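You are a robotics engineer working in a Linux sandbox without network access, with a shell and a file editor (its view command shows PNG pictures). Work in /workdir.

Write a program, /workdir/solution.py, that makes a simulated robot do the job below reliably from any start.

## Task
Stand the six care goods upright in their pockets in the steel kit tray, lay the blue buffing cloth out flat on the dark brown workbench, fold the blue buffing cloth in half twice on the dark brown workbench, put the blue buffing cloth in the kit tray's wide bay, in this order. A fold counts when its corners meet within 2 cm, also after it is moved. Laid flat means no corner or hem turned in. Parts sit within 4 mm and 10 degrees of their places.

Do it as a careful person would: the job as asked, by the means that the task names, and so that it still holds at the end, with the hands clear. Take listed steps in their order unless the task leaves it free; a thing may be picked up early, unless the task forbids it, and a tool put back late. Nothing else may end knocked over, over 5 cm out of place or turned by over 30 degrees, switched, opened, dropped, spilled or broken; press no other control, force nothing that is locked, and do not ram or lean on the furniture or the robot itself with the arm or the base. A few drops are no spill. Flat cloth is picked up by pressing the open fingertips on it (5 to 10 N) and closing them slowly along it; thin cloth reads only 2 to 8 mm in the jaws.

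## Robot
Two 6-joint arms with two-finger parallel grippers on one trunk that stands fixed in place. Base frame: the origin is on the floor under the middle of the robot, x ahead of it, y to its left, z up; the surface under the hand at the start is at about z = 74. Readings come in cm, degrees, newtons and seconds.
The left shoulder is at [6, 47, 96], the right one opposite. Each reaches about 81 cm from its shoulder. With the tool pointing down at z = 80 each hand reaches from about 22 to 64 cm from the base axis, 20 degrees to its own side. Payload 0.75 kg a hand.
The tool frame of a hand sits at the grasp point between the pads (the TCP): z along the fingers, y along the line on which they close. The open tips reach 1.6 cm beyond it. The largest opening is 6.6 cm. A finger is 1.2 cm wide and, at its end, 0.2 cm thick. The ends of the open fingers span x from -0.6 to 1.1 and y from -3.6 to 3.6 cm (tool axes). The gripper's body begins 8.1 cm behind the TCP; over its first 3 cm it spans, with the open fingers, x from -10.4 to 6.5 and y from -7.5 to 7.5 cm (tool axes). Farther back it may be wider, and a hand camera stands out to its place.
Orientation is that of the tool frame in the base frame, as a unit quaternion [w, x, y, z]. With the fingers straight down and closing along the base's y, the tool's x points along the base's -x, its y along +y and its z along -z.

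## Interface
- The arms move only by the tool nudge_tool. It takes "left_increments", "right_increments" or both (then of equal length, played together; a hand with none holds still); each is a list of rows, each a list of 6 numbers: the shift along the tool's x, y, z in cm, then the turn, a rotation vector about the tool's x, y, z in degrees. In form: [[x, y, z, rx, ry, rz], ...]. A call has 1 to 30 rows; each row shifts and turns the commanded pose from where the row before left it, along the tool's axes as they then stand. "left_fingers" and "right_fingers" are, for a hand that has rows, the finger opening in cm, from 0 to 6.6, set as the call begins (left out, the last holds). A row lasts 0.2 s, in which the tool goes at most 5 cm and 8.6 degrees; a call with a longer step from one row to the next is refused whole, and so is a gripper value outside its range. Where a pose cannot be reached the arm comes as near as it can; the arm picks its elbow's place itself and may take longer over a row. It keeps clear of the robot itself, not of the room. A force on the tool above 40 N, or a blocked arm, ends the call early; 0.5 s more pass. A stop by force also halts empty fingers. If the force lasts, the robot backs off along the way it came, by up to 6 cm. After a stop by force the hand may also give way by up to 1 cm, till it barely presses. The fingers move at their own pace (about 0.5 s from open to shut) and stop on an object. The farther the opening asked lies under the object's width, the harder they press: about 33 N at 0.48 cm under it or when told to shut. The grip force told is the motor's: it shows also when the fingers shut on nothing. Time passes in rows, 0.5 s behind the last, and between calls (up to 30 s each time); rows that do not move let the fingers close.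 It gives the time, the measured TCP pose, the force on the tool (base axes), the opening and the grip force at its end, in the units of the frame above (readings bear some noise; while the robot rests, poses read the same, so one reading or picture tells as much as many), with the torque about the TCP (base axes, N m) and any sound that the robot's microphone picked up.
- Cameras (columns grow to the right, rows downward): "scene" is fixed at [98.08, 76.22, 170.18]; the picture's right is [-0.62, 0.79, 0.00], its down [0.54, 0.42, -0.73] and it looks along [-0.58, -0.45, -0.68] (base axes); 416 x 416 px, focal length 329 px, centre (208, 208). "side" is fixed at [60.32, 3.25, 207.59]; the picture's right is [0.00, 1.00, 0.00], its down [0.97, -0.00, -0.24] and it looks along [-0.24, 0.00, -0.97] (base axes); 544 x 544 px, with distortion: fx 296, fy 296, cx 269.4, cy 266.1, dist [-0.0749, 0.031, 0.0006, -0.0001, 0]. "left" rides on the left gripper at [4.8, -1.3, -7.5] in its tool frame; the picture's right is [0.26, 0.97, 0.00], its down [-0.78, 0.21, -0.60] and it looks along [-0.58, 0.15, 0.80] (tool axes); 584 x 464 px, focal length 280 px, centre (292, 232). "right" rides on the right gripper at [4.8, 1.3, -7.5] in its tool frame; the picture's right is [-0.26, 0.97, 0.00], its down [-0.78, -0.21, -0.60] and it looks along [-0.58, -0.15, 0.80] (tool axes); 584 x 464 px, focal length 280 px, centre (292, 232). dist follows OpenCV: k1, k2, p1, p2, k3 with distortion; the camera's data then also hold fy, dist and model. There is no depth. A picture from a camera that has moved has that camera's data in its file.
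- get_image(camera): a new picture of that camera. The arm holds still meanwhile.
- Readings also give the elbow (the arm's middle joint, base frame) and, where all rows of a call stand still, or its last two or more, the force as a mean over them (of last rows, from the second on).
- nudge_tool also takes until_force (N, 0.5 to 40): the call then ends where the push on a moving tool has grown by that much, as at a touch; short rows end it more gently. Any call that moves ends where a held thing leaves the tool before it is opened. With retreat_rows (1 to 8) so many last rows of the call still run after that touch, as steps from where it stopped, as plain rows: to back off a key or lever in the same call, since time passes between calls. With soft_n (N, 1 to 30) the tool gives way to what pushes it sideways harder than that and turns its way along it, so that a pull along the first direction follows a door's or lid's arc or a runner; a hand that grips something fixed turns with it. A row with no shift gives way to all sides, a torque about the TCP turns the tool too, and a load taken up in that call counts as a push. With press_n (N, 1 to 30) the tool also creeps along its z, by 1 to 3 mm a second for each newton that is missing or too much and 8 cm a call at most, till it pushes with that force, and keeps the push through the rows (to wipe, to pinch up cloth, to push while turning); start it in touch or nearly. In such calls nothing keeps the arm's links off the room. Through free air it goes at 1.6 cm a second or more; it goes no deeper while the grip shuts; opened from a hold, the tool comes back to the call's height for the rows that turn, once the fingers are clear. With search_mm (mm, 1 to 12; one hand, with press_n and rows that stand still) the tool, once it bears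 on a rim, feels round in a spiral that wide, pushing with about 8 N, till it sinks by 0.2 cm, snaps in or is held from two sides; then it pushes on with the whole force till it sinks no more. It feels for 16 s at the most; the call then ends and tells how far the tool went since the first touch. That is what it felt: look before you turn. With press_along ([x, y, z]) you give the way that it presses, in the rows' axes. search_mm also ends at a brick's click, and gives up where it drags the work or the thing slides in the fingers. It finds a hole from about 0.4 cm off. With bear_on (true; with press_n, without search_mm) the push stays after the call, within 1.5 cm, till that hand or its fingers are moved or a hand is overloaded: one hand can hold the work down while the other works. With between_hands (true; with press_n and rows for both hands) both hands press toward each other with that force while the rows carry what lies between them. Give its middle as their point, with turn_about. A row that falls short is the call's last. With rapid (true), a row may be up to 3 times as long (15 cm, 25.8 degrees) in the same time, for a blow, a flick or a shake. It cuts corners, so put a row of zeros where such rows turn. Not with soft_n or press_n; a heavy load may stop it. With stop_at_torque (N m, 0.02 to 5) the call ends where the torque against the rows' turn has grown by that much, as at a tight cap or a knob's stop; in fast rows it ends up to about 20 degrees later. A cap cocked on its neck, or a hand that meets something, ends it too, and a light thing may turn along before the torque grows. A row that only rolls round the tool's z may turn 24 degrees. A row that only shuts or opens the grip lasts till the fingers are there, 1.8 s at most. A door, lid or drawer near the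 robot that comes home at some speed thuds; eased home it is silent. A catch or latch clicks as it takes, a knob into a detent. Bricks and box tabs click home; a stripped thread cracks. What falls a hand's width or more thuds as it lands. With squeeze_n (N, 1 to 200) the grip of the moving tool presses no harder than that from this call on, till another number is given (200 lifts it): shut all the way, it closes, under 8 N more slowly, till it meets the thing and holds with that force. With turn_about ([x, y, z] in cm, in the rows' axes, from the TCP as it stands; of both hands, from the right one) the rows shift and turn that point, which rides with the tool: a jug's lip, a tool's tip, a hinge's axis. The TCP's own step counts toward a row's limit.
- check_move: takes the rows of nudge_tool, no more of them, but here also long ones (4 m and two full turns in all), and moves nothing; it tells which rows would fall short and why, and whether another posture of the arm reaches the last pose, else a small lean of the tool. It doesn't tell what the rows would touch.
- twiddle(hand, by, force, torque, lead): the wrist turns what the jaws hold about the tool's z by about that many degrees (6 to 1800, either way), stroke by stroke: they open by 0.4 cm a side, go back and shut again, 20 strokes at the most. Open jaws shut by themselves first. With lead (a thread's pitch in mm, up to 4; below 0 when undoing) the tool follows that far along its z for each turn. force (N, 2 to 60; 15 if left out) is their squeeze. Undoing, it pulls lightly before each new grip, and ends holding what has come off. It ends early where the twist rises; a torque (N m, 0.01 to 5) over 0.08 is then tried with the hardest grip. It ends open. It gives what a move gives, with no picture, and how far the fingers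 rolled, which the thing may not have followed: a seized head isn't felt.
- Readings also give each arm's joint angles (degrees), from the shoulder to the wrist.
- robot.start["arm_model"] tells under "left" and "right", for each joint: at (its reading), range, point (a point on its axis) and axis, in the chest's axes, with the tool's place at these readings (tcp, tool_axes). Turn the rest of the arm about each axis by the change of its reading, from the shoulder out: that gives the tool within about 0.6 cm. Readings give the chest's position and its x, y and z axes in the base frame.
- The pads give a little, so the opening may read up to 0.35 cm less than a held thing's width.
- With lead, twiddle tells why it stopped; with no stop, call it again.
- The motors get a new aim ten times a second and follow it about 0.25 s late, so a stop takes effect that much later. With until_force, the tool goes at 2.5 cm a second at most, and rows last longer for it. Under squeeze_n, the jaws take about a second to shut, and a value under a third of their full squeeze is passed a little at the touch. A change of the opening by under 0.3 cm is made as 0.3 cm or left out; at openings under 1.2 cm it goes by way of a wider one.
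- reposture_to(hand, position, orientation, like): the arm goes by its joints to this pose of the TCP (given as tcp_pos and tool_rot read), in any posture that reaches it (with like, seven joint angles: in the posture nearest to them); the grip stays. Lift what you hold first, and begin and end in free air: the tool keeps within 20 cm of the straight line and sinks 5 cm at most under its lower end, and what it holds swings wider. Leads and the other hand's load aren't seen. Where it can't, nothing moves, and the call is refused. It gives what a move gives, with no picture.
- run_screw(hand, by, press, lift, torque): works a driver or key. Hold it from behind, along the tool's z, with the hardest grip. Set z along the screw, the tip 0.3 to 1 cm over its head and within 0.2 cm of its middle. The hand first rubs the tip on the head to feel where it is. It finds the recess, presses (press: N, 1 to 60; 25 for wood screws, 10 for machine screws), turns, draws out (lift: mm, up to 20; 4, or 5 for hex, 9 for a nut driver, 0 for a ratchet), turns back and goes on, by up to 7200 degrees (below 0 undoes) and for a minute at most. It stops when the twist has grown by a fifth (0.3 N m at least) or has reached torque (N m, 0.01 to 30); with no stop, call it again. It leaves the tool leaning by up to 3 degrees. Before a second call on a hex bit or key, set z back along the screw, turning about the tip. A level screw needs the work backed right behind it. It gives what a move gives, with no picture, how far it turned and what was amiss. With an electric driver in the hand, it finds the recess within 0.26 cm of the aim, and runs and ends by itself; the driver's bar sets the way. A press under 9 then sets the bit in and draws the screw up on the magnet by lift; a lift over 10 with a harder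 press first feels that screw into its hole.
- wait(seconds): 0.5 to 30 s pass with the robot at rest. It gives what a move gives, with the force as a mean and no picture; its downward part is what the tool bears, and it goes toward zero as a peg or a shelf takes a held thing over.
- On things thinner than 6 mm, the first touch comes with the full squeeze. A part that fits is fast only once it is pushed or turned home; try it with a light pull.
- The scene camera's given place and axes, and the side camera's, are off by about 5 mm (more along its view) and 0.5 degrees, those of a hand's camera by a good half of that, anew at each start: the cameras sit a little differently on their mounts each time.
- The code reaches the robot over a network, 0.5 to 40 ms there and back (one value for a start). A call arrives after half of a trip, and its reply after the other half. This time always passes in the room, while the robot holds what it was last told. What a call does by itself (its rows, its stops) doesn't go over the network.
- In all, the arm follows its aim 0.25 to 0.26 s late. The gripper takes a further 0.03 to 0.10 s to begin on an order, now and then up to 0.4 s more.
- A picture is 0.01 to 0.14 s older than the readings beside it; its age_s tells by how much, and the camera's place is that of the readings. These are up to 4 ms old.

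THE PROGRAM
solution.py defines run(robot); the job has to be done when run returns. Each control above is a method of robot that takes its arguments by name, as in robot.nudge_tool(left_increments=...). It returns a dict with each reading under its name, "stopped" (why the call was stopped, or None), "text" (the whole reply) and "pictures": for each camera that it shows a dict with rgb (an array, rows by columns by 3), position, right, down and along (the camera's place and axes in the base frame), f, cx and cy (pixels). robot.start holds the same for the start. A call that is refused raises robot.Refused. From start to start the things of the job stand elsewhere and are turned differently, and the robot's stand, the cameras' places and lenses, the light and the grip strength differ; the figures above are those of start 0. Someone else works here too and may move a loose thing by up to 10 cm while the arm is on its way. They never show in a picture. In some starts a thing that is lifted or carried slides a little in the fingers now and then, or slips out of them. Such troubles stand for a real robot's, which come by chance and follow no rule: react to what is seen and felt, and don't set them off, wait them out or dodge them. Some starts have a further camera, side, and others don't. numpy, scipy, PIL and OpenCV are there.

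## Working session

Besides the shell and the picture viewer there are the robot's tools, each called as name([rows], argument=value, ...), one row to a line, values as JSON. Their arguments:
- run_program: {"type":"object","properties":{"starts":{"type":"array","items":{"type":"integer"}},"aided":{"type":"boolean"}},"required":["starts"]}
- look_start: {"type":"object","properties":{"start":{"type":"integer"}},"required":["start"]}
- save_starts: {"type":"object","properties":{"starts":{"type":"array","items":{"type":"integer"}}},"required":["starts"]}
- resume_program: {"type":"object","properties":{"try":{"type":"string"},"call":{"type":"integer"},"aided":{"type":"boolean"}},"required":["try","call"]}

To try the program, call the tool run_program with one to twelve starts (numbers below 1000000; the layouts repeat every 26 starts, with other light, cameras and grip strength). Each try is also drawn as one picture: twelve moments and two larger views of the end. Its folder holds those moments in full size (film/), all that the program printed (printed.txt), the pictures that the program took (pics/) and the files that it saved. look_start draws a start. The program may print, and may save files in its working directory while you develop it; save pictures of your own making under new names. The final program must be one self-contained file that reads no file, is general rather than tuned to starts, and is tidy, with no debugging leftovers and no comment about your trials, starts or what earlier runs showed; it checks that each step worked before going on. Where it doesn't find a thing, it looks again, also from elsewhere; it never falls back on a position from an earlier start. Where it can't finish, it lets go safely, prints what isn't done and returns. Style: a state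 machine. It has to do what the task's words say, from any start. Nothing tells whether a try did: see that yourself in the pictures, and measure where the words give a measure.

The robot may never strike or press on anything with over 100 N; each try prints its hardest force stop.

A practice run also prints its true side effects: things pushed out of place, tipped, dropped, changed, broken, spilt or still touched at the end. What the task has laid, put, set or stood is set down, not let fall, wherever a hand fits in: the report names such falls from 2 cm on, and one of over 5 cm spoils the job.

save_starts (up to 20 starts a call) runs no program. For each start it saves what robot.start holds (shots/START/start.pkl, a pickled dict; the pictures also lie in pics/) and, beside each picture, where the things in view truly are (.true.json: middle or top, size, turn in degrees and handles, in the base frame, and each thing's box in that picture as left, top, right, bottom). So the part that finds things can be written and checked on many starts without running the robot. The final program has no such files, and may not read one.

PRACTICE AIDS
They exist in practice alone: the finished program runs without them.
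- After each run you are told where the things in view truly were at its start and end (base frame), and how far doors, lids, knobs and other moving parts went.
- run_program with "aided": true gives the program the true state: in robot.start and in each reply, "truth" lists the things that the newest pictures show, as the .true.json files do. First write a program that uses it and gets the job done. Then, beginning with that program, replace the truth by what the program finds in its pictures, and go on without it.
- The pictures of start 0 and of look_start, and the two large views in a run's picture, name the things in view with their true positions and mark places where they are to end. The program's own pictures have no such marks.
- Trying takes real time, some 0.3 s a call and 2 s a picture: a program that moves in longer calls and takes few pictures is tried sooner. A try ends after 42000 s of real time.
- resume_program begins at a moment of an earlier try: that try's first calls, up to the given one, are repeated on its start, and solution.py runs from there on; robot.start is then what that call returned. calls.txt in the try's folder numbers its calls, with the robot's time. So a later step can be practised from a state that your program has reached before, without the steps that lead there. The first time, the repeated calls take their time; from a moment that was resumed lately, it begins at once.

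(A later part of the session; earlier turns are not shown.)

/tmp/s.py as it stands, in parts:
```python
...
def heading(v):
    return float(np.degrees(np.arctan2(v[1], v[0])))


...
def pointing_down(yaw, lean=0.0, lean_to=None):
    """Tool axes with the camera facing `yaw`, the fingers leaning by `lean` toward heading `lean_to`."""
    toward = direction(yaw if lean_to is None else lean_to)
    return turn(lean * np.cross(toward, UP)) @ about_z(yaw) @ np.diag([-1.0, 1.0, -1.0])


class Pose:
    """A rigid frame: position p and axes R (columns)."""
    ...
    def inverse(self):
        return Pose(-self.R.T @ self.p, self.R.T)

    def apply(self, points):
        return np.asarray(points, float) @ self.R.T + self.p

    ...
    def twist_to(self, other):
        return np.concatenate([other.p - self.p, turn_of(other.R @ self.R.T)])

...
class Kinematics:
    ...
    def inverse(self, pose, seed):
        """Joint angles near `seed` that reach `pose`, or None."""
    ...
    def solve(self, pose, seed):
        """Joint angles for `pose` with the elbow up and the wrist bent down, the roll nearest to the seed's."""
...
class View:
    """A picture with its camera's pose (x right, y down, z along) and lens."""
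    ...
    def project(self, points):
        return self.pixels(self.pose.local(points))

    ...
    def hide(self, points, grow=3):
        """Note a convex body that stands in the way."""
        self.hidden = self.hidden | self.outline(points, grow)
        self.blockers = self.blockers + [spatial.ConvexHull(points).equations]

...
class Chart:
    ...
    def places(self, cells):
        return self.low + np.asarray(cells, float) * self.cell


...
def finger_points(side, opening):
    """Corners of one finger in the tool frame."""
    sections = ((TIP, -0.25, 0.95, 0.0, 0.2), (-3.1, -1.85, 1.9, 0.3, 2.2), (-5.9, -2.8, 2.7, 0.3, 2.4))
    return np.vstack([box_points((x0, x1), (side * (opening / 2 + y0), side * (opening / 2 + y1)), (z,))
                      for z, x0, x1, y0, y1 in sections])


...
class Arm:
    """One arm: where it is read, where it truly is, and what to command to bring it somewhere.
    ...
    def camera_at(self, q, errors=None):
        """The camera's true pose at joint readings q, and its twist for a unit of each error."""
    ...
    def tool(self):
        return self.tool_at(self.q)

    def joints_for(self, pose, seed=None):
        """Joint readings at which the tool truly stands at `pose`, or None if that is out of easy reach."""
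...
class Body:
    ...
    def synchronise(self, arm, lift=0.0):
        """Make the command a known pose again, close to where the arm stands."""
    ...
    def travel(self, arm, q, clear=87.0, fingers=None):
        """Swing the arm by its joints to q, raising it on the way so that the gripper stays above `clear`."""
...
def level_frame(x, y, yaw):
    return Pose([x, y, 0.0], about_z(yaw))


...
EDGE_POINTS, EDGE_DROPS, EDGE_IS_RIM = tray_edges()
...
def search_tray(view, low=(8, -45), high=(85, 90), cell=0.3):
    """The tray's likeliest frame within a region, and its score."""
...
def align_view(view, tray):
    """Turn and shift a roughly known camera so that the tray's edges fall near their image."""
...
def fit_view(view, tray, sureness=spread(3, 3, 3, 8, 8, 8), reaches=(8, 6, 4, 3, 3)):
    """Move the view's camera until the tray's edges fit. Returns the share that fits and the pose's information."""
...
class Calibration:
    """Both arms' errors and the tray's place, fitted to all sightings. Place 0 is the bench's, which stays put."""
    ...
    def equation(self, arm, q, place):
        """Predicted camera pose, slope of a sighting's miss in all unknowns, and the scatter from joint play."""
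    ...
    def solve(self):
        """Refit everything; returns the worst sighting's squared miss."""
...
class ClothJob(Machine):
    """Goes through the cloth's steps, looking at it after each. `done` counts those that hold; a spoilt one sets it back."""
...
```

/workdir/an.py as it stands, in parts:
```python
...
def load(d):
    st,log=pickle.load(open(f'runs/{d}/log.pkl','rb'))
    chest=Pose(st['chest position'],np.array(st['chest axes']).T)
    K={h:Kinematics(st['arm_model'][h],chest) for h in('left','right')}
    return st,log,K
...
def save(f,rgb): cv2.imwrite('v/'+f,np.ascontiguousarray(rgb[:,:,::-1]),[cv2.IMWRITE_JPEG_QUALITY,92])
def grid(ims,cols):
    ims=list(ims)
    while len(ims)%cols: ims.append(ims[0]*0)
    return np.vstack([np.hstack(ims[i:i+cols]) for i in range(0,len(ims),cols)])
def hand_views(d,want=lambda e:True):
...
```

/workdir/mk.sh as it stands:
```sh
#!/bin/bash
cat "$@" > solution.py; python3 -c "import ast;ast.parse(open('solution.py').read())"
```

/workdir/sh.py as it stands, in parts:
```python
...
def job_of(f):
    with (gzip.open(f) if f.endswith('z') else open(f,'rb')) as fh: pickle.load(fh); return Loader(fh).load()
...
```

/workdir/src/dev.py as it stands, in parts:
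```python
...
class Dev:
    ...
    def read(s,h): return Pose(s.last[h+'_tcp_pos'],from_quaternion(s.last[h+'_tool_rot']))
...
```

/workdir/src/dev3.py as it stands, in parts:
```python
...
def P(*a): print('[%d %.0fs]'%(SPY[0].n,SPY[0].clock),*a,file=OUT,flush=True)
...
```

```bash
cd /workdir && cat an.py | head -40; cat > c353.py <<'E'
exec(open('sh.py').read())
import json
from PIL import Image
d='219_start353'
L=pickle.load(open(f'runs/{d}/log.pkl','rb'))
print([ (t['name'],t['centre'],t.get('yaw')) for t in L['start']['truth'] if 'tray' in t['name']][:2])
def pic(n):
    j=json.load(open(f'runs/{d}/pics/{n}.json')); j['rgb']=np.array(Image.open(f'runs/{d}/pics/{n}.png').convert('RGB')); return View(j)
for n in ('006_side','007_scene'):
    s,t=search_tray(pic(n)); print(n,s,t.p,heading(t.R[:,0]))
ims=[np.array(Image.open(f'runs/{d}/pics/{n}.png').convert('RGB').resize((390,310))) for n in ('006_side','007_scene','008_left','010_left','013_left','015_left','019_left','022_left','024_left','028_left','024_left','028_left')]
Image.fromarray(np.vstack([np.hstack(ims[i:i+4]) for i in (0,4,8)])).save('v/a.jpg')
E
python3 c353.py
```

```text
import sys,pickle,json,glob,os
for _f in sorted(glob.glob('/workdir/src/[a-z]_*.py')): exec(compile(open(_f).read(),_f,'exec'))
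Chart.polygon=lambda self,points:cv2.fillPoly(np.zeros(self.shape,np.uint8),[np.round(self.cells(points)*16).astype(np.int32)],1,shift=4)
np.set_printoptions(linewidth=200,suppress=True,precision=2)
def load(d):
    st,log=pickle.load(open(f'runs/{d}/log.pkl','rb'))
    chest=Pose(st['chest position'],np.array(st['chest axes']).T)
    K={h:Kinematics(st['arm_model'][h],chest) for h in('left','right')}
    return st,log,K
def rd(r,h): return Pose(r[h+'_tcp_pos'],from_quaternion(r[h+'_tool_rot']))
def shot(s):
    st=pickle.load(open(f'shots/{s}/start.pkl','rb')); th={}
    for f in sorted(glob.glob(f'shots/{s}/pics/*.true.json')):
        for t in json.load(open(f))['things']: th[(t['name'],tuple(t.get('centre',t.get('top'))))]=t
    return st,list(th.values())
def named(th,n): return [t for t in th if t['name']==n]
def save(f,rgb): cv2.imwrite('v/'+f,np.ascontiguousarray(rgb[:,:,::-1]),[cv2.IMWRITE_JPEG_QUALITY,92])
def grid(ims,cols):
    ims=list(ims)
    while len(ims)%cols: ims.append(ims[0]*0)
    return np.vstack([np.hstack(ims[i:i+cols]) for i in range(0,len(ims),cols)])
def hand_views(d,want=lambda e:True):
    L=pickle.load(open(f'runs/{d}/log.pkl','rb')); out=[]
    fs=sorted([f[:-4] for f in glob.glob(f'runs/{d}/pics/*.png') if f.endswith(('_left.png','_right.png'))],key=lambda f:int(os.path.basename(f).split('_')[0]))
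    fs=fs[-len(L['log']):]
    for e,f in zip(L['log'],fs):
        assert f.endswith(e["side"])
        if not want(e): continue
        j=json.load(open(f+'.json')); j['rgb']=cv2.imread(f+'.png')[:,:,::-1]
        v=View(j); v.given=v.pose; v.pose=Pose(*e['pose']); v.q=e['q']; v.e=e; v.bench_tint=e.get('tint',v.bench_tint); v.f=f; v.n=e['n']; v.side=e['side']
        v.tool=v.pose@Pose(*e['mount']).inverse()
        for side in(-1,1): v.hide(v.tool.apply(finger_points(side,e['opening'])),6)
        out.append(v)
    return L,out
TRUE={'bottle':'polish bottle','jar':'wax jar','bar':'buffing bar','block':'scouring block','brush':'hand brush'}
def draw(im,v,t,col=(0,255,255),k=1,off=(0,0)):
    for c,_,px in t.drawn(v): cv2.polylines(im,[np.round(((px+0.5-off)*k-0.5)*16).astype(np.int32)],True,col,1,cv2.LINE_AA,4)
def crop(v,ts,size=260,r=6.0,c=None):
    c=ts[0].middle if c is None else c; p=v.project(c); r=v.focal[0]*r/v.pose.local(c)[2]; k=size/2/r; off=p+0.5-r
    im=cv2.warpAffine(v.rgb,np.array([[k,0,(0.5-off[0])*k-0.5],[0,k,(0.5-off[1])*k-0.5]]),(size,size),flags=cv2.INTER_CUBIC)Traceback (most recent call last):
  File "/workdir/c353.py", line 6, in <module>
    print([ (t['name'],t['centre'],t.get('yaw')) for t in L['start']['truth'] if 'tray' in t['name']][:2])
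                       ~^^^^^^^^^^
KeyError: 'centre'
```

View /workdir/v/a.jpg

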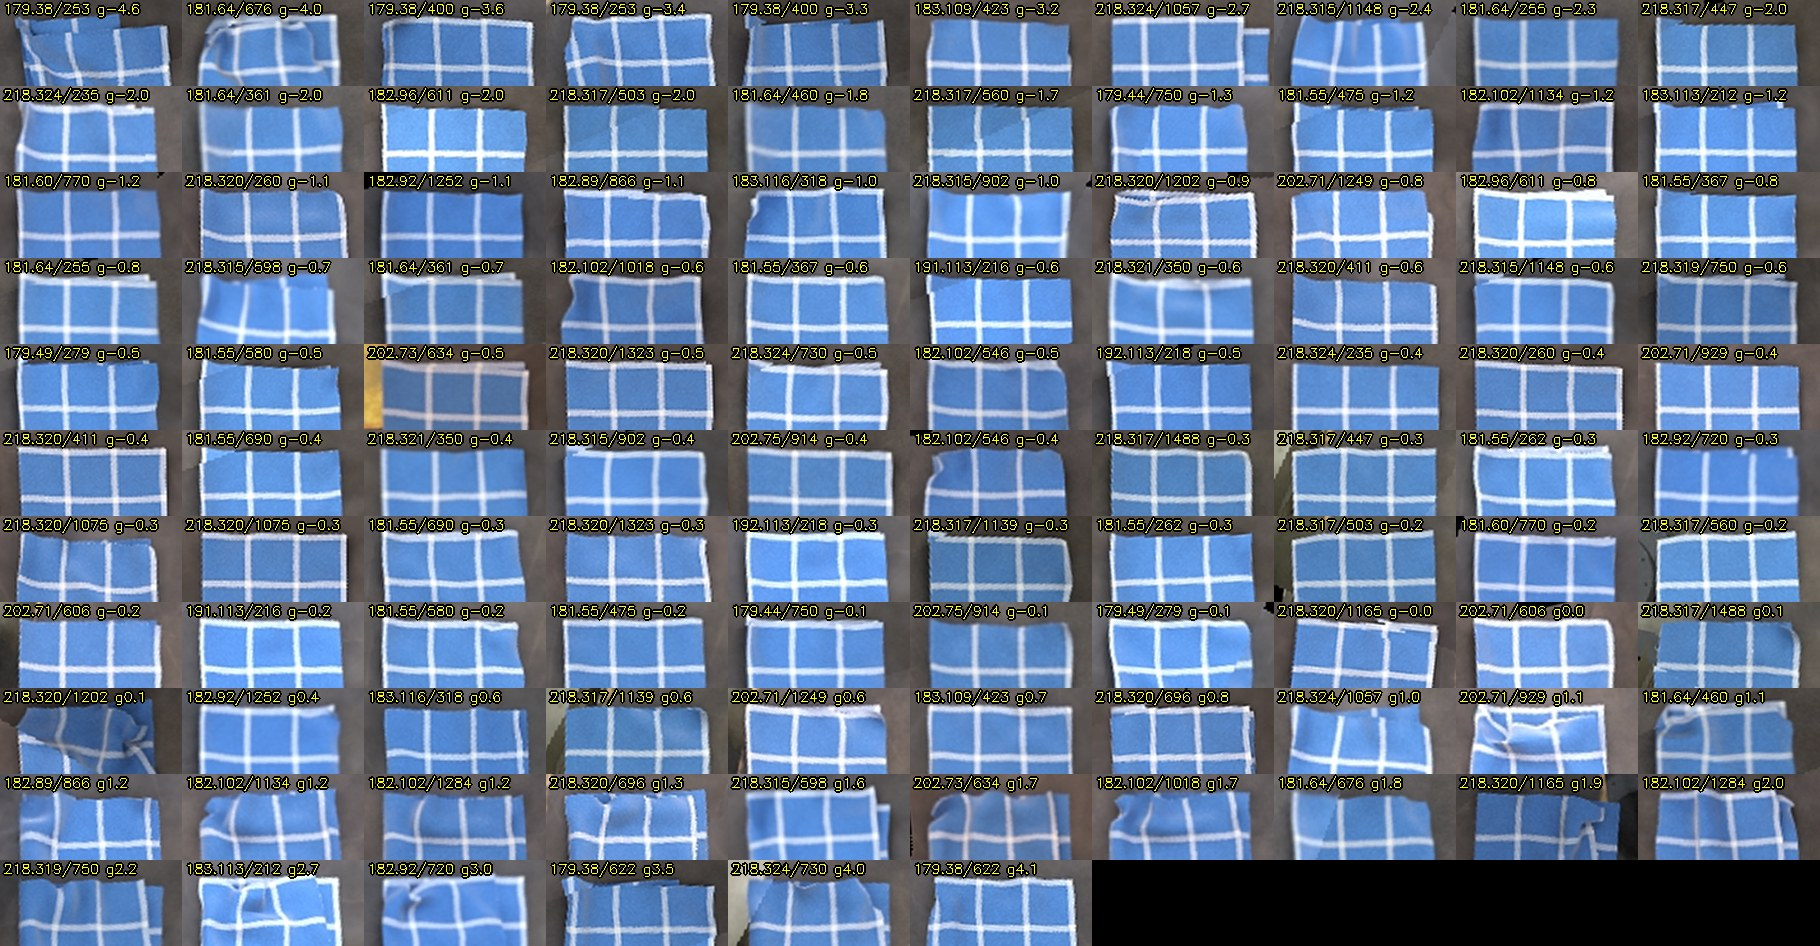

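```bash
cd /workdir && cat > c353.py <<'E'
exec(open('sh.py').read())
import json
from PIL import Image
d='219_start353'
L,vs=hand_views(d,lambda e:e['n']<41)
print([ (t['name'],t.get('centre'),t.get('yaw')) for t in L['start']['truth'] if 'steel kit tray'==t['name']][:2])
def pic(n):
    j=json.load(open(f'runs/{d}/pics/{n}.json')); j['rgb']=np.array(Image.open(f'runs/{d}/pics/{n}.png').convert('RGB')); return View(j)
g=[]
for n in ('006_side','007_scene'):
    s,t=search_tray(pic(n)); print(n,s,t.p,heading(t.R[:,0])); g.append((s,t))
tray=max(g,key=lambda a:a[0])[1]
ims=[]
for v in vs[:12]:
    p0=v.pose
    align_view(v,tray); sh,inf=fit_view(v,tray); print(v.n,'%.2f'%sh,p0.twist_to(v.pose),v.e['errors'][:6])
    im=v.rgb.copy()
    for p in v.project(tray.apply(EDGE_POINTS)): cv2.circle(im,tuple(np.round(p).astype(int).tolist()),1,(255,0,0),-1)
    ims.append(cv2.resize(im,(438,348)))
save('a.jpg',grid(ims,4))
E
python3 c353.py
```

```text
[('steel kit tray', [37.5, 45.6, 75.4], -100.0)]
006_side 0.6704708183307228 [37.7 45.3  0. ] -102.00000000000003
007_scene 0.6277268836434138 [36.2 46.8  0. ] -102.00000000000003
7 0.91 [ 1.57  0.06  0.11 -0.65  2.38  3.29] [0. 0. 0. 0. 0. 0.]
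9 0.94 [ 1.29 -1.04  0.84  0.28  6.26  0.17] [0. 0. 0. 0. 0. 0.]
11 0.99 [ 0.4  -0.43 -0.32 -1.46 -0.48 -0.61] [-0.   -0.05  0.03 -2.74  3.21  3.69]
13 0.93 [ 1.85  0.18 -0.24  0.16  1.36  0.4 ] [ 0.   -0.99 -0.33 -1.82  4.35  3.22]
16 0.97 [ 0.33  0.16 -0.63 -1.27 -0.18 -1.21] [ 0.14 -0.07 -1.53 -1.78  4.09  3.66]
18 0.98 [-0.23  0.29 -0.44 -0.81 -2.2  -1.76] [ 0.14 -0.07 -1.53 -1.78  4.09  3.66]
20 0.94 [ 0.75  0.06 -0.58 -0.99 -0.62 -0.86] [ 0.14 -0.07 -1.53 -1.78  4.09  3.66]
23 0.96 [ 1.9  -1.82  0.4   1.55 -0.78 -1.47] [ 0.08 -1.1   0.04 -1.63  3.32  4.01]
27 0.92 [ 1.5  -0.01  0.07 -0.51  2.44  3.21] [0. 0. 0. 0. 0. 0.]
29 0.93 [ 1.22 -1.03  0.78  0.2   6.11  0.2 ] [0. 0. 0. 0. 0. 0.]
31 0.98 [ 0.46 -0.34 -0.28 -1.23 -0.48 -0.54] [-0.   -0.02  0.04 -2.61  3.16  3.58]
33 0.93 [ 1.92  0.14 -0.15  0.4   1.52  0.27] [ 0.   -0.94 -0.29 -1.85  4.31  3.04]
```

View /workdir/v/a.jpg

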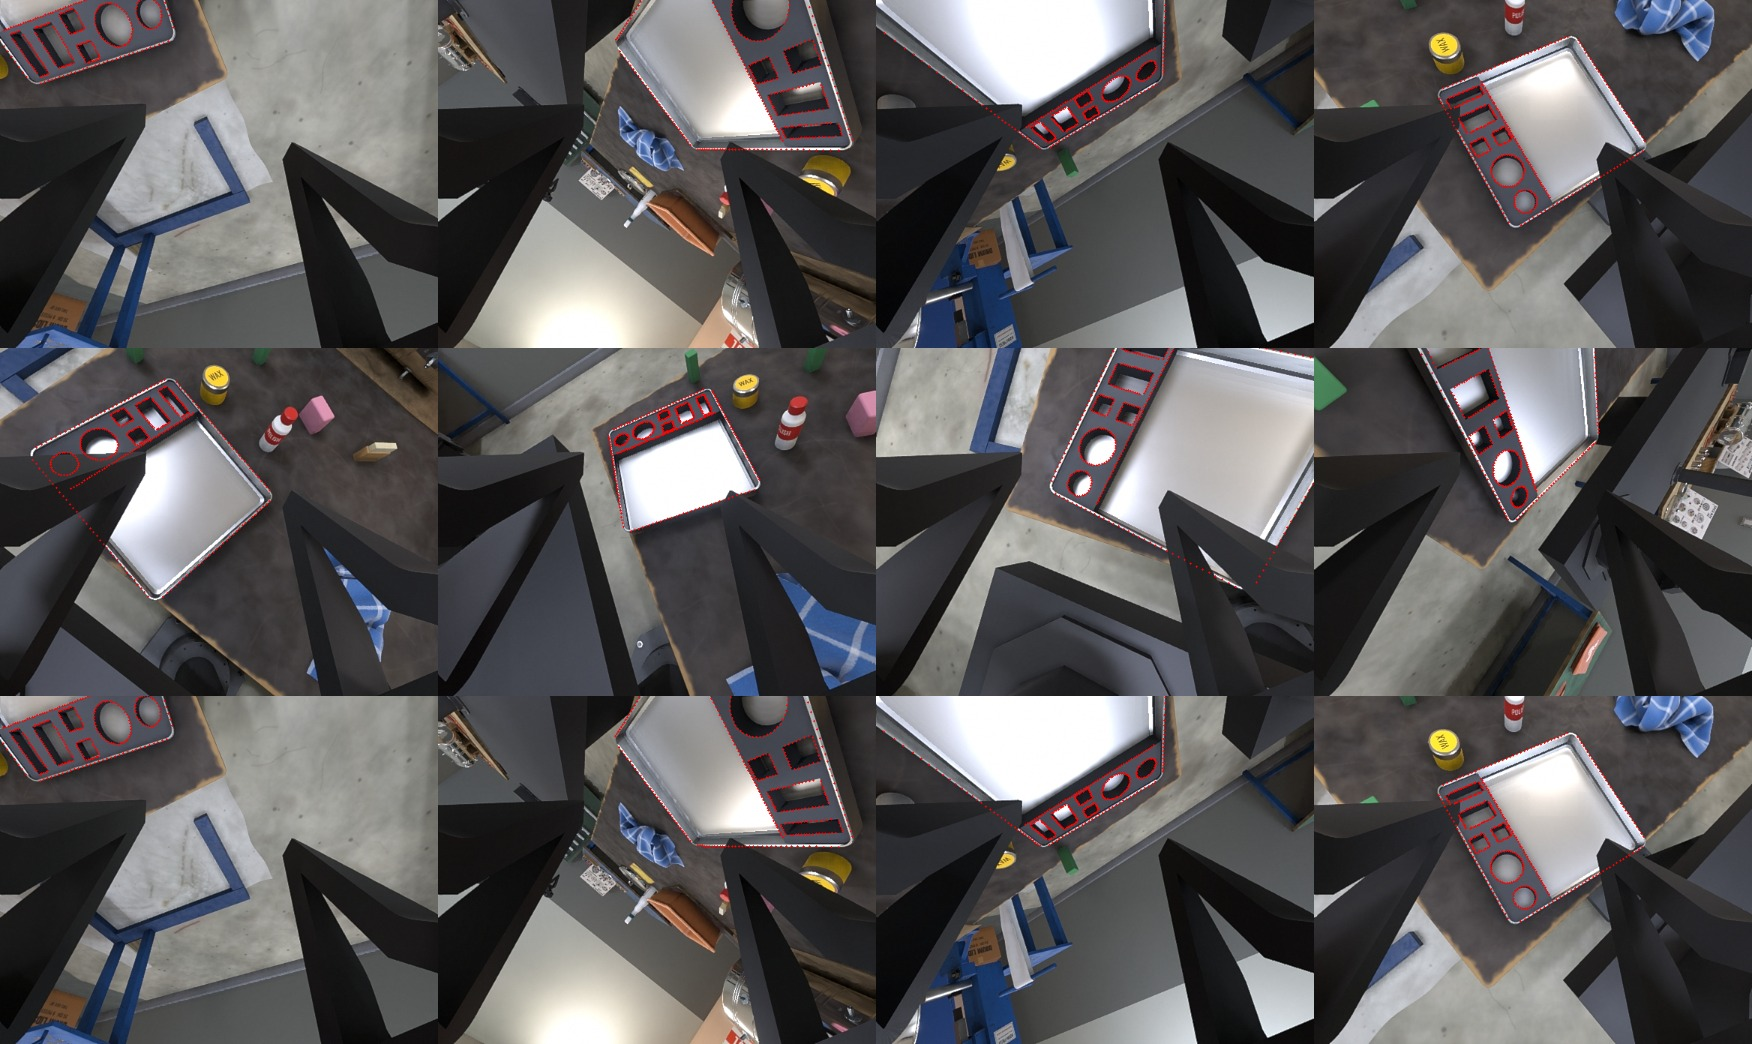

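```bash
cd /workdir && cat > c353.py <<'E'
exec(open('sh.py').read())
import json
from PIL import Image
d='219_start353'
L,vs=hand_views(d,lambda e:e['n']<24 or 52<e['n']<67)
st=dict(L['start']); st['pictures']={}
for h in('left','right'):
    j=json.load(open(f'runs/{d}/pics/000_{h}.json')); j['rgb']=cv2.imread(f'runs/{d}/pics/000_{h}.png')[:,:,::-1]; st['pictures'][h]=j
arms=(Arm('left',st),Arm('right',st)); tray=level_frame(37.7,45.3,-102)
C=Calibration(arms,tray); a=arms[0]
for v in vs:
    align_view(v,tray); sh,inf=fit_view(v,tray)
    C.sightings.append((a,v.q,1,tray.inverse()@v.pose,np.linalg.inv(inf+1e-3*np.eye(6))))
    print(v.n,'%.2f'%sh,'worst %.0f'%C.solve(),C.places[1])
print(a.errors)
for (arm,q,place,seen,sc),v in zip(C.sightings,vs):
    cam,sl,play=C.equation(arm,q,place); m=cam.twist_to(level_frame(*C.places[place])@seen); own=arm.camera_at(q)[1][:,:6]
    print(v.n,q.round(),m,'%.0f'%(m@np.linalg.inv(sc+play)@m),np.linalg.solve(own,m))
E
python3 c353.py; grep -c . runs/219_start353/out.txt; grep -a "TROUBLE calib" runs/2[01]*/out.txt | cut -d: -f1 | uniq -c
```

```text
7 0.91 worst 0 [  34.75   44.37 -105.25]
9 0.94 worst 0 [ 36.81  45.93 -99.56]
11 0.99 worst 0 [ 36.75  45.81 -99.93]
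13 0.93 worst 3 [ 36.73  45.79 -99.74]
16 0.97 worst 4 [ 36.74  45.79 -99.72]
18 0.98 worst 7 [ 36.72  45.74 -99.65]
20 0.94 worst 8 [ 36.74  45.74 -99.68]
23 0.96 worst 9 [ 36.78  45.75 -99.69]
53 0.98 worst 9 [ 36.78  45.76 -99.68]
55 0.96 worst 10 [ 36.78  45.77 -99.63]
57 0.99 worst 10 [ 36.76  45.77 -99.67]
59 0.92 worst 10 [ 36.76  45.78 -99.66]
62 0.97 worst 12 [ 36.77  45.79 -99.63]
64 0.95 worst 12 [ 36.78  45.79 -99.64]
66 0.97 worst 12 [ 36.77  45.79 -99.63]
[-0.02 -0.11 -0.19 -1.04  2.52  5.5  -0.38  0.13  0.4  -0.07 -0.07 -0.08  0.    0.    0.23  0.26  0.3 ]
7 [-46. -18. 109.  -0.  89.  -1.] [-0.13  0.1  -0.   -0.27 -0.24  0.06] 5 [-0.54 -0.03  0.04  0.34  0.01 -0.48]
9 [ -42.   25.   93.   27.  104. -115.] [-0.03  0.03  0.01 -0.08  0.16  0.3 ] 3 [-0.11  0.05 -0.04  0.12  0.06  0.26]
11 [ 37.  15.  99. -24.  91.  77.] [ 0.05 -0.08 -0.07  0.03  0.11 -0.12] 1 [ 0.06  0.25 -0.19  0.    0.01 -0.09]
13 [-58. -12. 128.  48.  81.  51.] [ 0.04 -0.11  0.04  0.02  0.29 -0.2 ] 3 [ 0.27 -0.11 -0.09 -0.25  0.1   0.36]
16 [ 58. -23. 139. -53.  67. -76.] [-0.09  0.04 -0.11 -0.03 -0.07  0.39] 4 [ 0.16  0.13  0.15 -0.01  0.22  0.61]
18 [ 63.  29.  76. -40. 120. -87.] [ 0.06  0.22  0.01 -0.25 -0.44 -0.27] 12 [-0.12 -0.48  0.73 -0.24 -0.71  0.24]
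20 [  40.  -43.  158.  -47.   59. -126.] [-0.09  0.03 -0.02  0.04  0.01  0.22] 2 [ 0.28 -0.09  0.08  0.05  0.38  0.31]
23 [-34.  44.  57.  27. 116. 100.] [ 0.03  0.   -0.11 -0.11 -0.29 -0.21] 4 [-0.    0.14 -0.    0.02 -0.17 -0.41]
53 [  33.   -9.  101.   -5.   80. -147.] [-0.11 -0.12 -0.11  0.17 -0.19 -0.12] 1 [ 0.36 -0.1   0.36 -0.28 -0.31  0.29]
55 [ -42.   25.   93.   28.  103. -115.] [ 0.1  -0.06 -0.03 -0.01 -0.25 -0.4 ] 5 [ 0.18  0.02 -0.02 -0.04 -0.04 -0.34]
57 [ 37.  15. 100. -25.  91.  77.] [ 0.09  0.01  0.01 -0.1   0.15 -0.04] 2 [-0.14  0.13 -0.2   0.07  0.01 -0.28]
59 [-58. -11. 128.  49.  81.  48.] [ 0.05 -0.11  0.08  0.07  0.37 -0.15] 4 [ 0.3  -0.18 -0.13 -0.3   0.09  0.54]
62 [ 59. -23. 140. -54.  67. -75.] [-0.17  0.01 -0.12 -0.1  -0.1   0.24] 5 [0.4  0.02 0.27 0.01 0.24 0.73]
64 [  40.  -43.  159.  -49.   59. -124.] [ 0.07 -0.03  0.07 -0.24 -0.13  0.36] 3 [-0.02  0.25 -0.24  0.03  0.03  0.43]
66 [ 33.  16. 102. -36.  79. -79.] [ 0.01  0.06  0.12 -0.23  0.1  -0.32] 5 [-0.08 -0.3   0.09  0.11 -0.15 -0.48]
857
      2 runs/218_start316/out.txt
     14 runs/219_start353/out.txt
```

```bash
cd /workdir && cat > c353.py <<'E'
exec(open('sh.py').read())
import json
d='219_start353'
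L,vs=hand_views(d,lambda e:8<e['n']<24)
st=dict(L['start']); st['pictures']={}
for h in('left','right'):
    j=json.load(open(f'runs/{d}/pics/000_{h}.json')); j['rgb']=cv2.imread(f'runs/{d}/pics/000_{h}.png')[:,:,::-1]; st['pictures'][h]=j
arms=(Arm('left',st),Arm('right',st)); tray=level_frame(37.7,45.3,-102)
C=Calibration(arms,tray); a=arms[0]; ims=[]
for v in vs:
    for side in(-1,1): v.hide(v.tool.apply(finger_points(side,6.6)),18)
    tray=C.tray
    align_view(v,tray); sh,inf=fit_view(v,tray); p=v.pose
    im=v.rgb.copy()
    for x in v.project(tray.apply(EDGE_POINTS)): cv2.circle(im,tuple(np.round(x).astype(int).tolist()),1,(255,0,0),-1)
    ims.append(im)
    C.sightings.append((a,v.q,1,tray.inverse()@v.pose,np.linalg.inv(inf+1e-3*np.eye(6))))
    print(v.n,'%.2f'%sh,'worst %.0f'%C.solve(),C.places[1],a.errors[:6]); sh,_=fit_view(v,tray); print('   again %.2f'%sh,p.twist_to(v.pose))
for (arm,q,place,seen,sc),v in zip(C.sightings,vs):
    cam,sl,play=C.equation(arm,q,place); m=cam.twist_to(level_frame(*C.places[place])@seen); own=arm.camera_at(q)[1][:,:6]
    print(v.n,q.round(),m,'%.0f'%(m@np.linalg.inv(sc+play)@m),np.linalg.solve(own,m))
save('a.jpg',grid(ims[:3],3))
E
python3 c353.py
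```

```text
9 0.94 worst 0 [  35.17   46.38 -102.26] [-0.   -0.05  0.03 -2.74  3.21  3.69]
   again 0.93 [-0.01 -0.   -0.01 -0.02 -0.02  0.03]
11 0.76 worst 1 [  34.87   46.07 -103.34] [ 0.   -0.99 -0.33 -1.82  4.35  3.22]
   again 0.77 [ 0.01 -0.    0.    0.    0.01  0.02]
13 0.93 worst 9 [  35.91   45.91 -102.77] [ 0.14 -0.07 -1.53 -1.78  4.09  3.66]
   again 0.93 [-0.  0. -0. -0. -0.  0.]
16 0.98 worst 54 [  35.91   45.97 -101.6 ] [ 0.   -1.21  0.24 -1.46  3.06  4.17]
   again 0.98 [ 0.01 -0.01 -0.    0.01  0.    0.01]
18 0.97 worst 137 [  36.19   45.71 -100.98] [ 0.11 -0.59  0.21 -1.19  2.68  4.87]
   again 0.98 [-0.01  0.    0.   -0.01 -0.01 -0.01]
20 0.94 worst 140 [  36.19   45.71 -101.  ] [ 0.12 -0.59  0.13 -1.23  2.76  4.87]
   again 0.94 [-0.  0.  0. -0. -0. -0.]
23 0.96 worst 260 [  36.45   45.74 -100.63] [ 0.22 -0.51 -0.37 -1.21  2.91  4.95]
   again 0.96 [ 0. -0.  0.  0.  0.  0.]
9 [ -42.   25.   93.   27.  104. -115.] [-0.13  0.21 -0.29 -0.42  0.05  0.28] 33 [-0.43  0.45  0.    0.09 -0.01 -0.3 ]
11 [ 37.  15.  99. -24.  91.  77.] [ 1.8  -0.26  0.08  0.07  1.56  2.33] 260 [-1.81  3.35 -4.9   0.94  2.63 -1.09]
13 [-58. -12. 128.  48.  81.  51.] [ 0.01 -0.23  0.23  0.2   0.27 -0.09] 11 [ 0.35 -0.6  -0.05 -0.27  0.15  0.72]
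16 [ 58. -23. 139. -53.  67. -76.] [-0.3   0.2  -0.09 -0.15 -0.02 -0.08] 13 [ 0.41 -0.68  0.69  0.1   0.13  0.29]
18 [ 63.  29.  76. -40. 120. -87.] [-0.42  0.4  -0.17 -0.2  -1.02 -0.56] 67 [ 0.38 -1.25  2.48 -0.04 -1.39  1.47]
20 [  40.  -43.  158.  -47.   59. -126.] [-0.11  0.09 -0.07  0.1  -0.06  0.01] 2 [ 0.09 -0.3   0.31 -0.11  0.11  0.1 ]
23 [-34.  44.  57.  27. 116. 100.] [ 0.18 -0.48  0.09  0.51 -0.37 -0.68] 51 [ 0.63 -0.36  0.32 -0.35 -0.49 -0.29]
```

```bash
cd /workdir && grep -an "TROUBLE" runs/219_start357/out.txt | head -8 | cut -c1-140; n=$(grep -an "TROUBLE.*get hold" runs/219_start357/out.txt | sed -n 3p | cut -d: -f1); sed -n "$((n-24)),$((n+2))p" runs/219_start357/out.txt | cut -c1-260; ls runs/219_start357/film | head -20; tail -5 runs/219_start357/calls.txt | cut -c1-300
```

```text
148:[210 405s] TROUBLE spread the cloth has left the fingers
173:[249 471s] TROUBLE spread the left hand does not get hold of the cloth
223:[323 583s] TROUBLE spread the left hand does not get hold of the cloth
247:[362 636s] TROUBLE spread the left hand does not get hold of the cloth
271:[399 688s] TROUBLE spread the left hand does not get hold of the cloth
295:[435 743s] TROUBLE spread the left hand does not get hold of the cloth
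319:[469 794s] TROUBLE spread the left hand does not get hold of the cloth
343:[504 843s] TROUBLE spread the left hand does not get hold of the cloth
[323 583s] TROUBLE spread the left hand does not get hold of the cloth
[323 583s] STATE back_off 1172
[328 588s] STATE inspect 1187
[336 602s] STATE decide 1197
[336 602s] TRUE decide open 0.59 top 76.1 [[53.4, -33.7, 0.1], [39.7, -16.6, 1.2], [53.3, 14.8, 0.1], [32.3, -6.1, 0.4]] gaps [12.9 21.9 29.6 34.2 34.7 48.5] level 48.5
[336 602s]   views 3
[336 602s] VERDICT flatten
[336 602s] STATE flatten 1197
[336 602s]   share 0.60 even -0.24 0.15
[336 602s]   shape [24.64 47.86] [11.61  1.27 -0.  ]
[336 602s] STATE spread 1197
[336 602s] SPREAD area 0.60 [(2.9, array([34., -7.]), array([ 58., -32.])), (3.6, array([ 55., -33.]), array([34., -7.])), (5.1, array([34., -7.]), array([54., 15.]))]
[336 602s]  plan [33.6  -6.57] [ 58.06 -32.34] [(array([37.1 , -4.82]), -46, 9.0), (array([ 56.31, -29.09]), 21, 20.0)] lay [40.  -2.5] -6 -1 hang 26.0 cost 1.0 hem
[338 605s]   offset [0.28 0.26] misfit 2.0 cloth 28
[342 610s]   pressed right lean 20.0 [-0.1  0.1  0.1] F 9.1
[343 612s]   aside [ 0.1  -0.31] 0.12
[344 613s]   pinched right 0.21 [-0.08  0.03]
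[347 620s]   offset [-0.12 -0.47] misfit 0.7 cloth 35
[353 626s]   pressed left lean 10.0 [1.2 0.1 0.1] F 0.3
[354 627s]   aside [1.56 0.2 ] -0.14
[355 628s]   pinched left 0.0 [2.88 1.01]
[360 633s]   pressed left lean 10.0 [1.2 0.1 0.2] F 0.3
[361 634s]   aside [1.46 0.27] -0.19
[362 636s]   pinched left 0.0 [2.57 1.3 ]
[362 636s] TROUBLE spread the left hand does not get hold of the cloth
[362 636s] STATE back_off 1290
[367 642s] STATE inspect 1304
00_0s.png
01_61s.png
02_119s.png
03_192s.png
04_298s.png
05_465s.png
06_710s.png
07_874s.png
08_1077s.png
09_1324s.png
10_1632s.png
11_1964s.png
1263 1953.7 s nudge_tool
1264 1953.7 s get_image
1265 1956.2 s nudge_tool
1266 1956.3 s get_image
1267 1964.4 s nudge_tool
```

View /workdir/runs/219_start357/film.png

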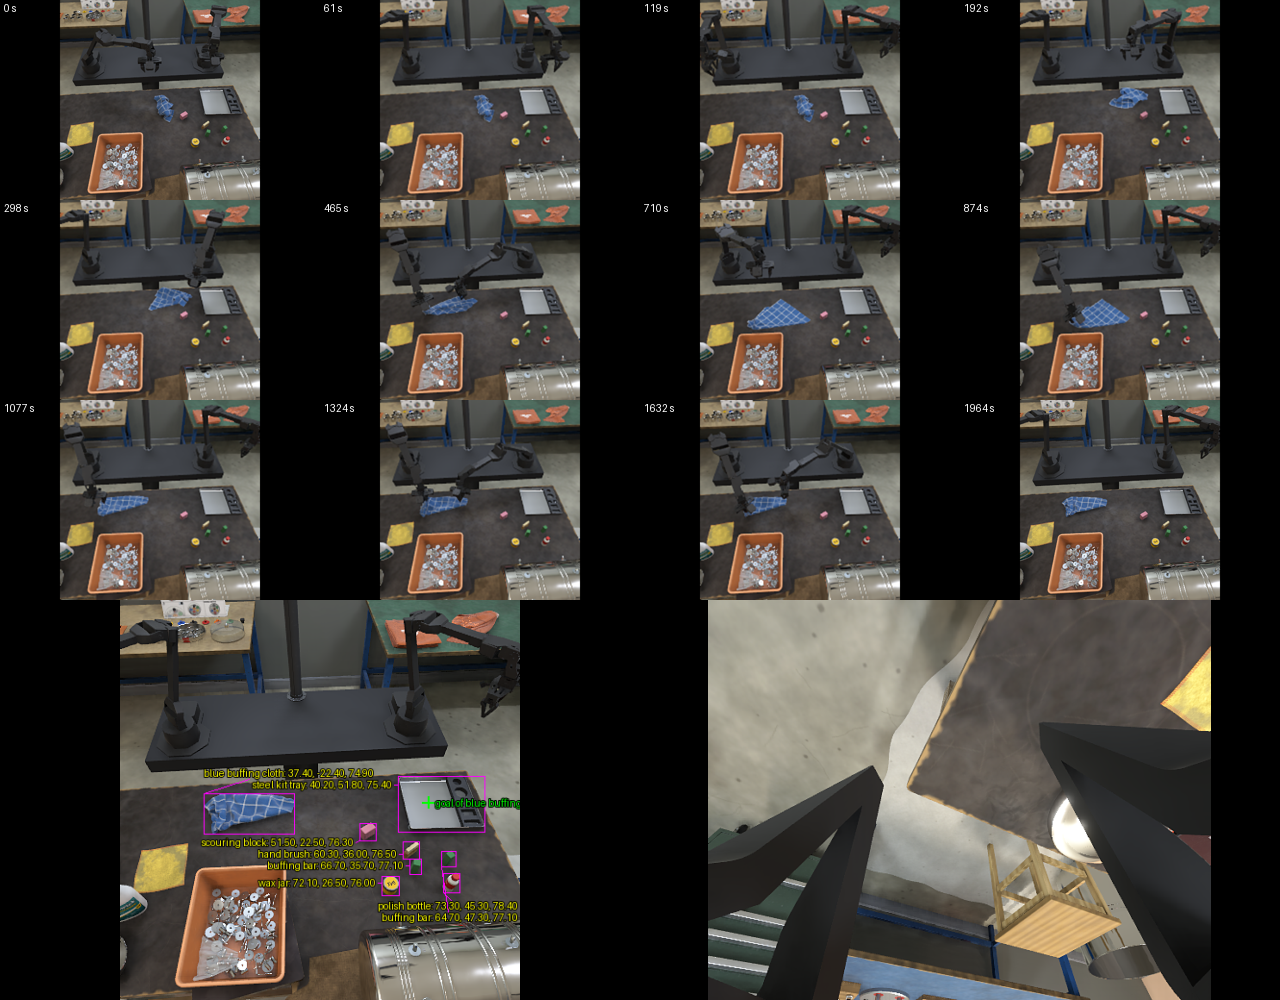

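```bash
cd /workdir && sed -n "126,152p" runs/219_start357/out.txt | cut -c1-300; grep -a "pinched left\|pressed left" runs/219_start357/out.txt | head -14 | cut -c1-100; grep -ah "EXTRA\|STOPPED" runs/21[89]*/out.txt | cut -d' ' -f3- | sed 's/[0-9.]\+/N/g' | cut -c1-200 | sort | uniq -c | sort -rn | head -20
```

```text
[176 354s] STATE inspect 661
[185 368s] STATE decide 671
[185 368s] TRUE decide open 0.45 top 76.8 [[58.7, -32.5, 0.9], [39.3, -12.6, 0.2], [60.7, 1.9, 0.1], [33.2, -7.3, 2.3]] gaps [ 8.3 25.8 27.8 29.1 34.5 35.9] level 35.9
[185 368s]   views 3
[185 368s] VERDICT flatten
[185 368s] STATE flatten 671
[185 368s]   share 0.45 even -0.10 -0.05
[185 368s]   shape [27.86 35.78] [20.97  5.68  0.66]
[185 368s] STATE spread 671
[185 368s] SPREAD area 0.45 [(3.2, array([35., -7.]), array([ 61., -32.]))]
[185 368s]  plan [35.04 -6.56] [ 60.66 -31.54] [(array([39.04, -6.56]), -44, 17.0), (array([ 57.66, -28.79]), 46, 20.0)] lay [40.  -2.5] -6 -1 hang 26.0 cost 1.0 hem
[187 372s]   offset [-0.24  0.14] misfit 0.6 cloth 18
[189 375s]   pressed right lean 20.0 [-0.2 -0.1 -0.4] F 4.0
[190 376s]   aside [ 0.13 -0.07] 0.04
[191 377s]   pinched right 0.27 [-0.   -0.05]
[194 384s]   offset [ 0.19 -0.56] misfit 1.8 cloth 27
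[200 390s]   pressed left lean 18.0 [2.6 1.  0.3] F 0.4
[201 392s]   aside [1.62 0.62] -0.26
[202 393s]   pinched left 0.0 [2.7  1.07]
[207 398s]   pressed left lean 18.0 [ 1.3  0.3 -0.2] F 2.2
[208 399s]   aside [1.72 0.44] -0.14
[209 400s]   pinched left 0.15 [2.6  1.15]
[210 405s] TROUBLE spread the cloth has left the fingers
[210 405s] STATE back_off 761
[214 425s]   iron [True]
[219 432s] STATE inspect 834
[224 438s] STATE decide 839
[70 161s]   pressed left lean 0.0 [0.7 0.3 0.1] F 3.0
[72 164s]   pinched left 0.36 [1.48 0.84]
[90 205s]   pressed left lean 0.0 [ 0.1 -0.1  0. ] F 8.8
[92 207s]   pinched left 0.33 [0.92 0.42]
[129 272s]   pressed left lean 21.0 [ 0.8  0.7 -0.1] F 2.8
[131 275s]   pinched left 0.39 [1.66 1.69]
[149 313s]   pressed left lean 0.0 [ 0.3 -0.1  0.2] F 10.3
[151 316s]   pinched left 0.27 [0.76 0.62]
[200 390s]   pressed left lean 18.0 [2.6 1.  0.3] F 0.4
[202 393s]   pinched left 0.0 [2.7  1.07]
[207 398s]   pressed left lean 18.0 [ 1.3  0.3 -0.2] F 2.2
[209 400s]   pinched left 0.15 [2.6  1.15]
[239 460s]   pressed left lean 10.0 [1.4 0.3 0. ] F 0.8
[241 463s]   pinched left 0.0 [2.89 0.89]
      9 STOPPED nudge_tool stopped in row N (right hand): the held thing left the tool; the commanded pose is now the measured one
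      9 STOPPED nudge_tool stopped in row N (left hand): the held thing left the tool; the commanded pose is now the measured one
      9 EXTRA nudge_tool {'stopped in row N (right hand)': 'the held thing left the tool; the commanded pose is now the measured one'}
      9 EXTRA nudge_tool {'stopped in row N (left hand)': 'the held thing left the tool; the commanded pose is now the measured one'}
      3 STOPPED nudge_tool stopped in row N (right hand): the force on the tool passed its limit at N N (the readings are from after the stop); the commanded pose is now the measured one
      3 EXTRA nudge_tool {'stopped in row N (right hand)': 'the force on the tool passed its limit at N N (the readings are from after the stop); the commanded pose is now the measured one'}
      1 EXTRA nudge_tool {'right hand out of reach, approached as far as the arm can': "row N (row N: the arm would meet the robot's body; short by N cm and N degrees)"}
      1 EXTRA nudge_tool {'left hand out of reach, approached as far as the arm can': "row N (row N: the arm would meet the robot's body; short by N cm and N degrees)"}
```

```bash
cd /workdir && cat > c357.py <<'E'
exec(open('sh.py').read())
for d in sorted(glob.glob('runs/219_start*')):
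    f=sorted(glob.glob(d+'/ck_*.pkz'),key=lambda f:int(re.findall(r'ck_(\d+)',f)[0]))
    for f in (f[0],f[-1]):
        j=job_of(f)
        print(f[14:],*['%s miss %s fr0 %.2f'%(a.side[0],(a.q-a.goal).round(1),a.give[0,1]) for a in j.body.arms])
E
python3 c357.py; head -12 runs/219_start357/out.txt | cut -c1-200; grep -a "out of reach" runs/21[89]*/out.txt | cut -c1-250
```

```text
341/ck_40.pkz l miss [ 0.2  0.1 -0.3 -0.  -0.1  0.1] fr0 0.12 r miss [-0.  -0.3  0.2  0.2 -0.1  0.3] fr0 0.31
341/ck_1419.pkz l miss [-0.5  0.1 -0.5  0.4  0.5 -0.1] fr0 0.21 r miss [ 0.6  0.1  0.6  0.1 -0.1  1.2] fr0 0.20
343/ck_41.pkz l miss [ 0.1 -0.4  0.4  0.2 -0.1  0.5] fr0 0.35 r miss [ 0.7 -0.3  0.1 -0.2  0.1  0.8] fr0 0.36
343/ck_576.pkz l miss [ 1.1 -0.2  0.4 -0.8 -0.1  1.3] fr0 0.40 r miss [-0.1 -0.1 -0.2  0.3  0.2  0. ] fr0 0.14
346/ck_41.pkz l miss [-0.1 -0.7  0.6  0.  -0.6  0.3] fr0 0.24 r miss [ 0.6 -0.2  0.1 -0.  -0.2  1. ] fr0 0.37
346/ck_761.pkz l miss [ 0.5 -0.5  0.4 -0.1 -0.   0.7] fr0 0.21 r miss [-0.4 -0.1  0.5 -0.  -0.  -0.4] fr0 0.41
347/ck_255.pkz l miss [ 0.1 -0.5  0.2 -0.  -0.3  0.5] fr0 0.18 r miss [-0.2 -0.8  0.8  0.4 -0.4 -0.2] fr0 0.32
347/ck_810.pkz l miss [-0.5 -0.4 -0.3  0.1  0.1 -0.5] fr0 0.07 r miss [-0.3  1.  -1.   0.1  0.3  0. ] fr0 0.36
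350/ck_41.pkz l miss [-0.2  0.   0.   0.2 -0.2 -0. ] fr0 0.09 r miss [-0.1 -0.   0.3 -0.2 -0.4  0.1] fr0 0.22
350/ck_1234.pkz l miss [-0.9  0.1 -0.7 -0.1  0.4 -1.3] fr0 0.21 r miss [ 0.6  1.1 -1.7 -0.4  0.9 -0.2] fr0 0.11
353/ck_327.pkz l miss [ 0.2  0.6 -0.1  0.3 -0.5  0.3] fr0 0.29 r miss [-0.4 -0.2  0.2 -0.  -0.4 -0.3] fr0 0.21
353/ck_1237.pkz l miss [-0.2 -0.3 -0.   0.  -0.3 -0.1] fr0 0.30 r miss [ 0.5  0.3 -0.2  0.1 -0.   0.1] fr0 0.14
356/ck_39.pkz l miss [-0.2 -0.2 -0.2  0.2  0.   0. ] fr0 0.18 r miss [ 0.4 -0.1 -0.1 -0.2 -0.2  0.6] fr0 0.35
356/ck_1173.pkz l miss [-0.1 -0.1  0.4 -0.1 -0.7 -0.1] fr0 0.22 r miss [ 1.  -0.4  0.8  0.1 -0.4  0.2] fr0 0.28
357/ck_41.pkz l miss [-3.  -0.7  1.4  1.2 -0.1 -0.5] fr0 0.36 r miss [-0.4 -0.2  0.2  0.3 -0.2 -0.1] fr0 0.24
357/ck_41.pkz l miss [-3.  -0.7  1.4  1.2 -0.1 -0.5] fr0 0.36 r miss [-0.4 -0.2  0.2  0.3 -0.2 -0.1] fr0 0.24
359/ck_42.pkz l miss [-0.1 -0.4 -0.   0.1  0.2  0.4] fr0 0.22 r miss [-0.3 -0.  -0.   0.2 -0.3 -0.1] fr0 0.16
359/ck_1294.pkz l miss [ 0.4  0.   0.8 -0.2 -0.4  0.9] fr0 0.28 r miss [-0.   0.4 -0.4 -0.1  0.  -0.1] fr0 0.20
361/ck_42.pkz l miss [-0.3 -0.3  0.3  0.2 -0.2 -0.1] fr0 0.22 r miss [ 0.4 -0.4  0.3 -0.   0.1  0.6] fr0 0.33
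361/ck_1186.pkz l miss [ 0.9  0.3 -0.3 -0.   0.5  1.1] fr0 0.28 r miss [ 0.1  0.4  0.1 -0.1  0.1  0.4] fr0 0.21
[0 0s] STATE wake 0
[2 2s] STATE find_tray 1
[6 10s] STATE calibrate_left 8
[19 50s] STATE survey 37
[21 55s]   tray share 0.85 4 320 [0. 0. 0.] [-0.02  0.05  0.08 -0.26  0.2  -0.27]
[29 67s]   seated 0 0.00 0.00 [0. 0. 0. 0. 0. 0.]
[29 67s]   seated 0 0.00 0.00 [0. 0. 0. 0. 0. 0.]
[29 67s]   caught [0. 0.] [  0.     0.     1.66 -22.     0.45   0.  ]
[29 67s]   caught [0. 0.] [  0.     0.     0.11  -0.24 -12.     0.  ]
[29 67s]   seated 1 0.00 0.00 [0. 0. 0. 0. 0. 0.]
[29 67s]   seated 1 0.00 0.00 [0. 0. 0. 0. 0. 0.]
[29 67s]   caught [0. 0.] [  0.     0.     0.22  -0.24 -12.     0.  ]
runs/218_start318/out.txt:[449 832s] EXTRA nudge_tool {'right hand out of reach, approached as far as the arm can': "row 16 (row 16: the arm would meet the robot's body; short by 0.4 cm and 0.0 degrees)"}
runs/218_start318/out.txt:[450 833s] TROUBLE groom right hand out of reach, approached as far as the arm can
runs/219_start353/out.txt:[912 1731s] EXTRA nudge_tool {'left hand out of reach, approached as far as the arm can': "row 11 (row 11: the arm would meet the robot's body; short by 0.4 cm and 0.0 degrees)"}
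runs/219_start353/out.txt:[913 1732s] TROUBLE groom left hand out of reach, approached as far as the arm can
```

```bash
cd /workdir && cat > src/dev4.py <<'E'
def synctest(self):
    b,a=self.body,self.left
    P('miss',(a.q-a.goal).round(1),'give',a.give.T)
    for k in range(2):
        for p,yaw in (((40,10,100),-40),((45,45,100),0),((24,66,106),45)):
            b.travel(a,a.joints_for(Pose(p,pointing_down(yaw)),np.zeros(6))); P('miss',(a.q-a.goal).round(1),'aim-q',(a.aim-a.q).round(1),SPY[0].last['left_joint angles'])
        b.synchronise(a); P('SYNC',SPY[0].last['text'][:300].replace('\n','|')); P('miss',(a.q-a.goal).round(1))
ClothJob.synctest=synctest
E
cp variants.txt variants.bak; cp opts.txt opts.bak; echo "state='synctest'" > variants.txt; echo "once=1" > opts.txt; rm -f stop.flag; ./mk.sh src/[a-k]_*.py src/dev3.py src/dev4.py; head -5 runs/219_start357/calls.txt; python3 -c "
import pickle;s=pickle.load(open('runs/219_start357/log.pkl','rb'))['start'];print({k:v for k,v in s.items() if k.startswith('left')})"
```

```text
1 0.8 s reposture_to
2 1.5 s reposture_to
3 3.7 s nudge_tool
4 9.6 s nudge_tool
5 9.7 s get_image
{'left_tcp_pos': [32.08, 39.03, 103.07], 'left_tool_rot': [-0.008, 0.001, 1.0, 0.003], 'left_wrist_force': [0.4, 0.6, 0.5], 'left_moment': [0.01, -0.03, 0.01], 'left_opening': 6.6, 'left_gripper_force': 0.1, 'left_joint angles': [17.0, -15.3, 0.0, 111.9, 0.0, 84.4, 16.9], 'left_elbow': [3.89, 47.6, 126.5]}
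```

resume_program(try="219_start357", call=41, aided=true)

```text
start 357: the program ran to its end; ended at 126 s after 8 calls; force stops 0; side effects: none; picture: runs/220_start357/film.png
truly, at the start (base frame, cm): steel kit tray middle [40.2, 51.8, 75.4], turned -93.0 degrees; polish bottle middle [73.3, 45.3, 78.4], turned -44.0 degrees; wax jar middle [72.1, 26.5, 76.0], turned -77.0 degrees; buffing bar middle [66.7, 35.7, 77.1], turned 160.0 degrees; buffing bar middle [64.7, 47.3, 77.1], turned -65.0 degrees; scouring block middle [51.5, 22.5, 76.3], turned 120.0 degrees; hand brush middle [60.3, 36.0, 76.5], turned 122.0 degrees; blue buffing cloth middle [42.1, 9.2, 76.1], its own corners [[46.5, 6.1, 74.1], [54.8, 12.2, 74.1], [49.7, 6.5, 76.9], [30.6, 6.1, 74.2]], 19% lying open; dark brown workbench top [60.0, -10.5, 74.0], turned -90.0 degrees; kit tray's wide bay top [40.0, 48.3, 74.4], turned -93.0 degrees
truly, at the end (base frame, cm): steel kit tray middle [40.2, 51.8, 75.4], turned -93.0 degrees; polish bottle middle [73.3, 45.3, 78.4], turned -44.0 degrees; wax jar middle [72.1, 26.5, 76.0], turned -77.0 degrees; buffing bar middle [66.7, 35.7, 77.1], turned 160.0 degrees; buffing bar middle [64.7, 47.3, 77.1], turned -65.0 degrees; scouring block middle [51.5, 22.5, 76.3], turned 120.0 degrees; hand brush middle [60.3, 36.0, 76.5], turned 122.0 degrees; blue buffing cloth middle [42.1, 9.2, 76.1], its own corners [[46.5, 6.1, 74.1], [54.8, 12.2, 74.1], [49.7, 6.5, 76.9], [30.6, 6.1, 74.2]], 19% lying open; dark brown workbench top [60.0, -10.5, 74.0], turned -90.0 degrees; kit tray's wide bay top [40.0, 48.3, 74.4], turned -93.0 degrees
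```

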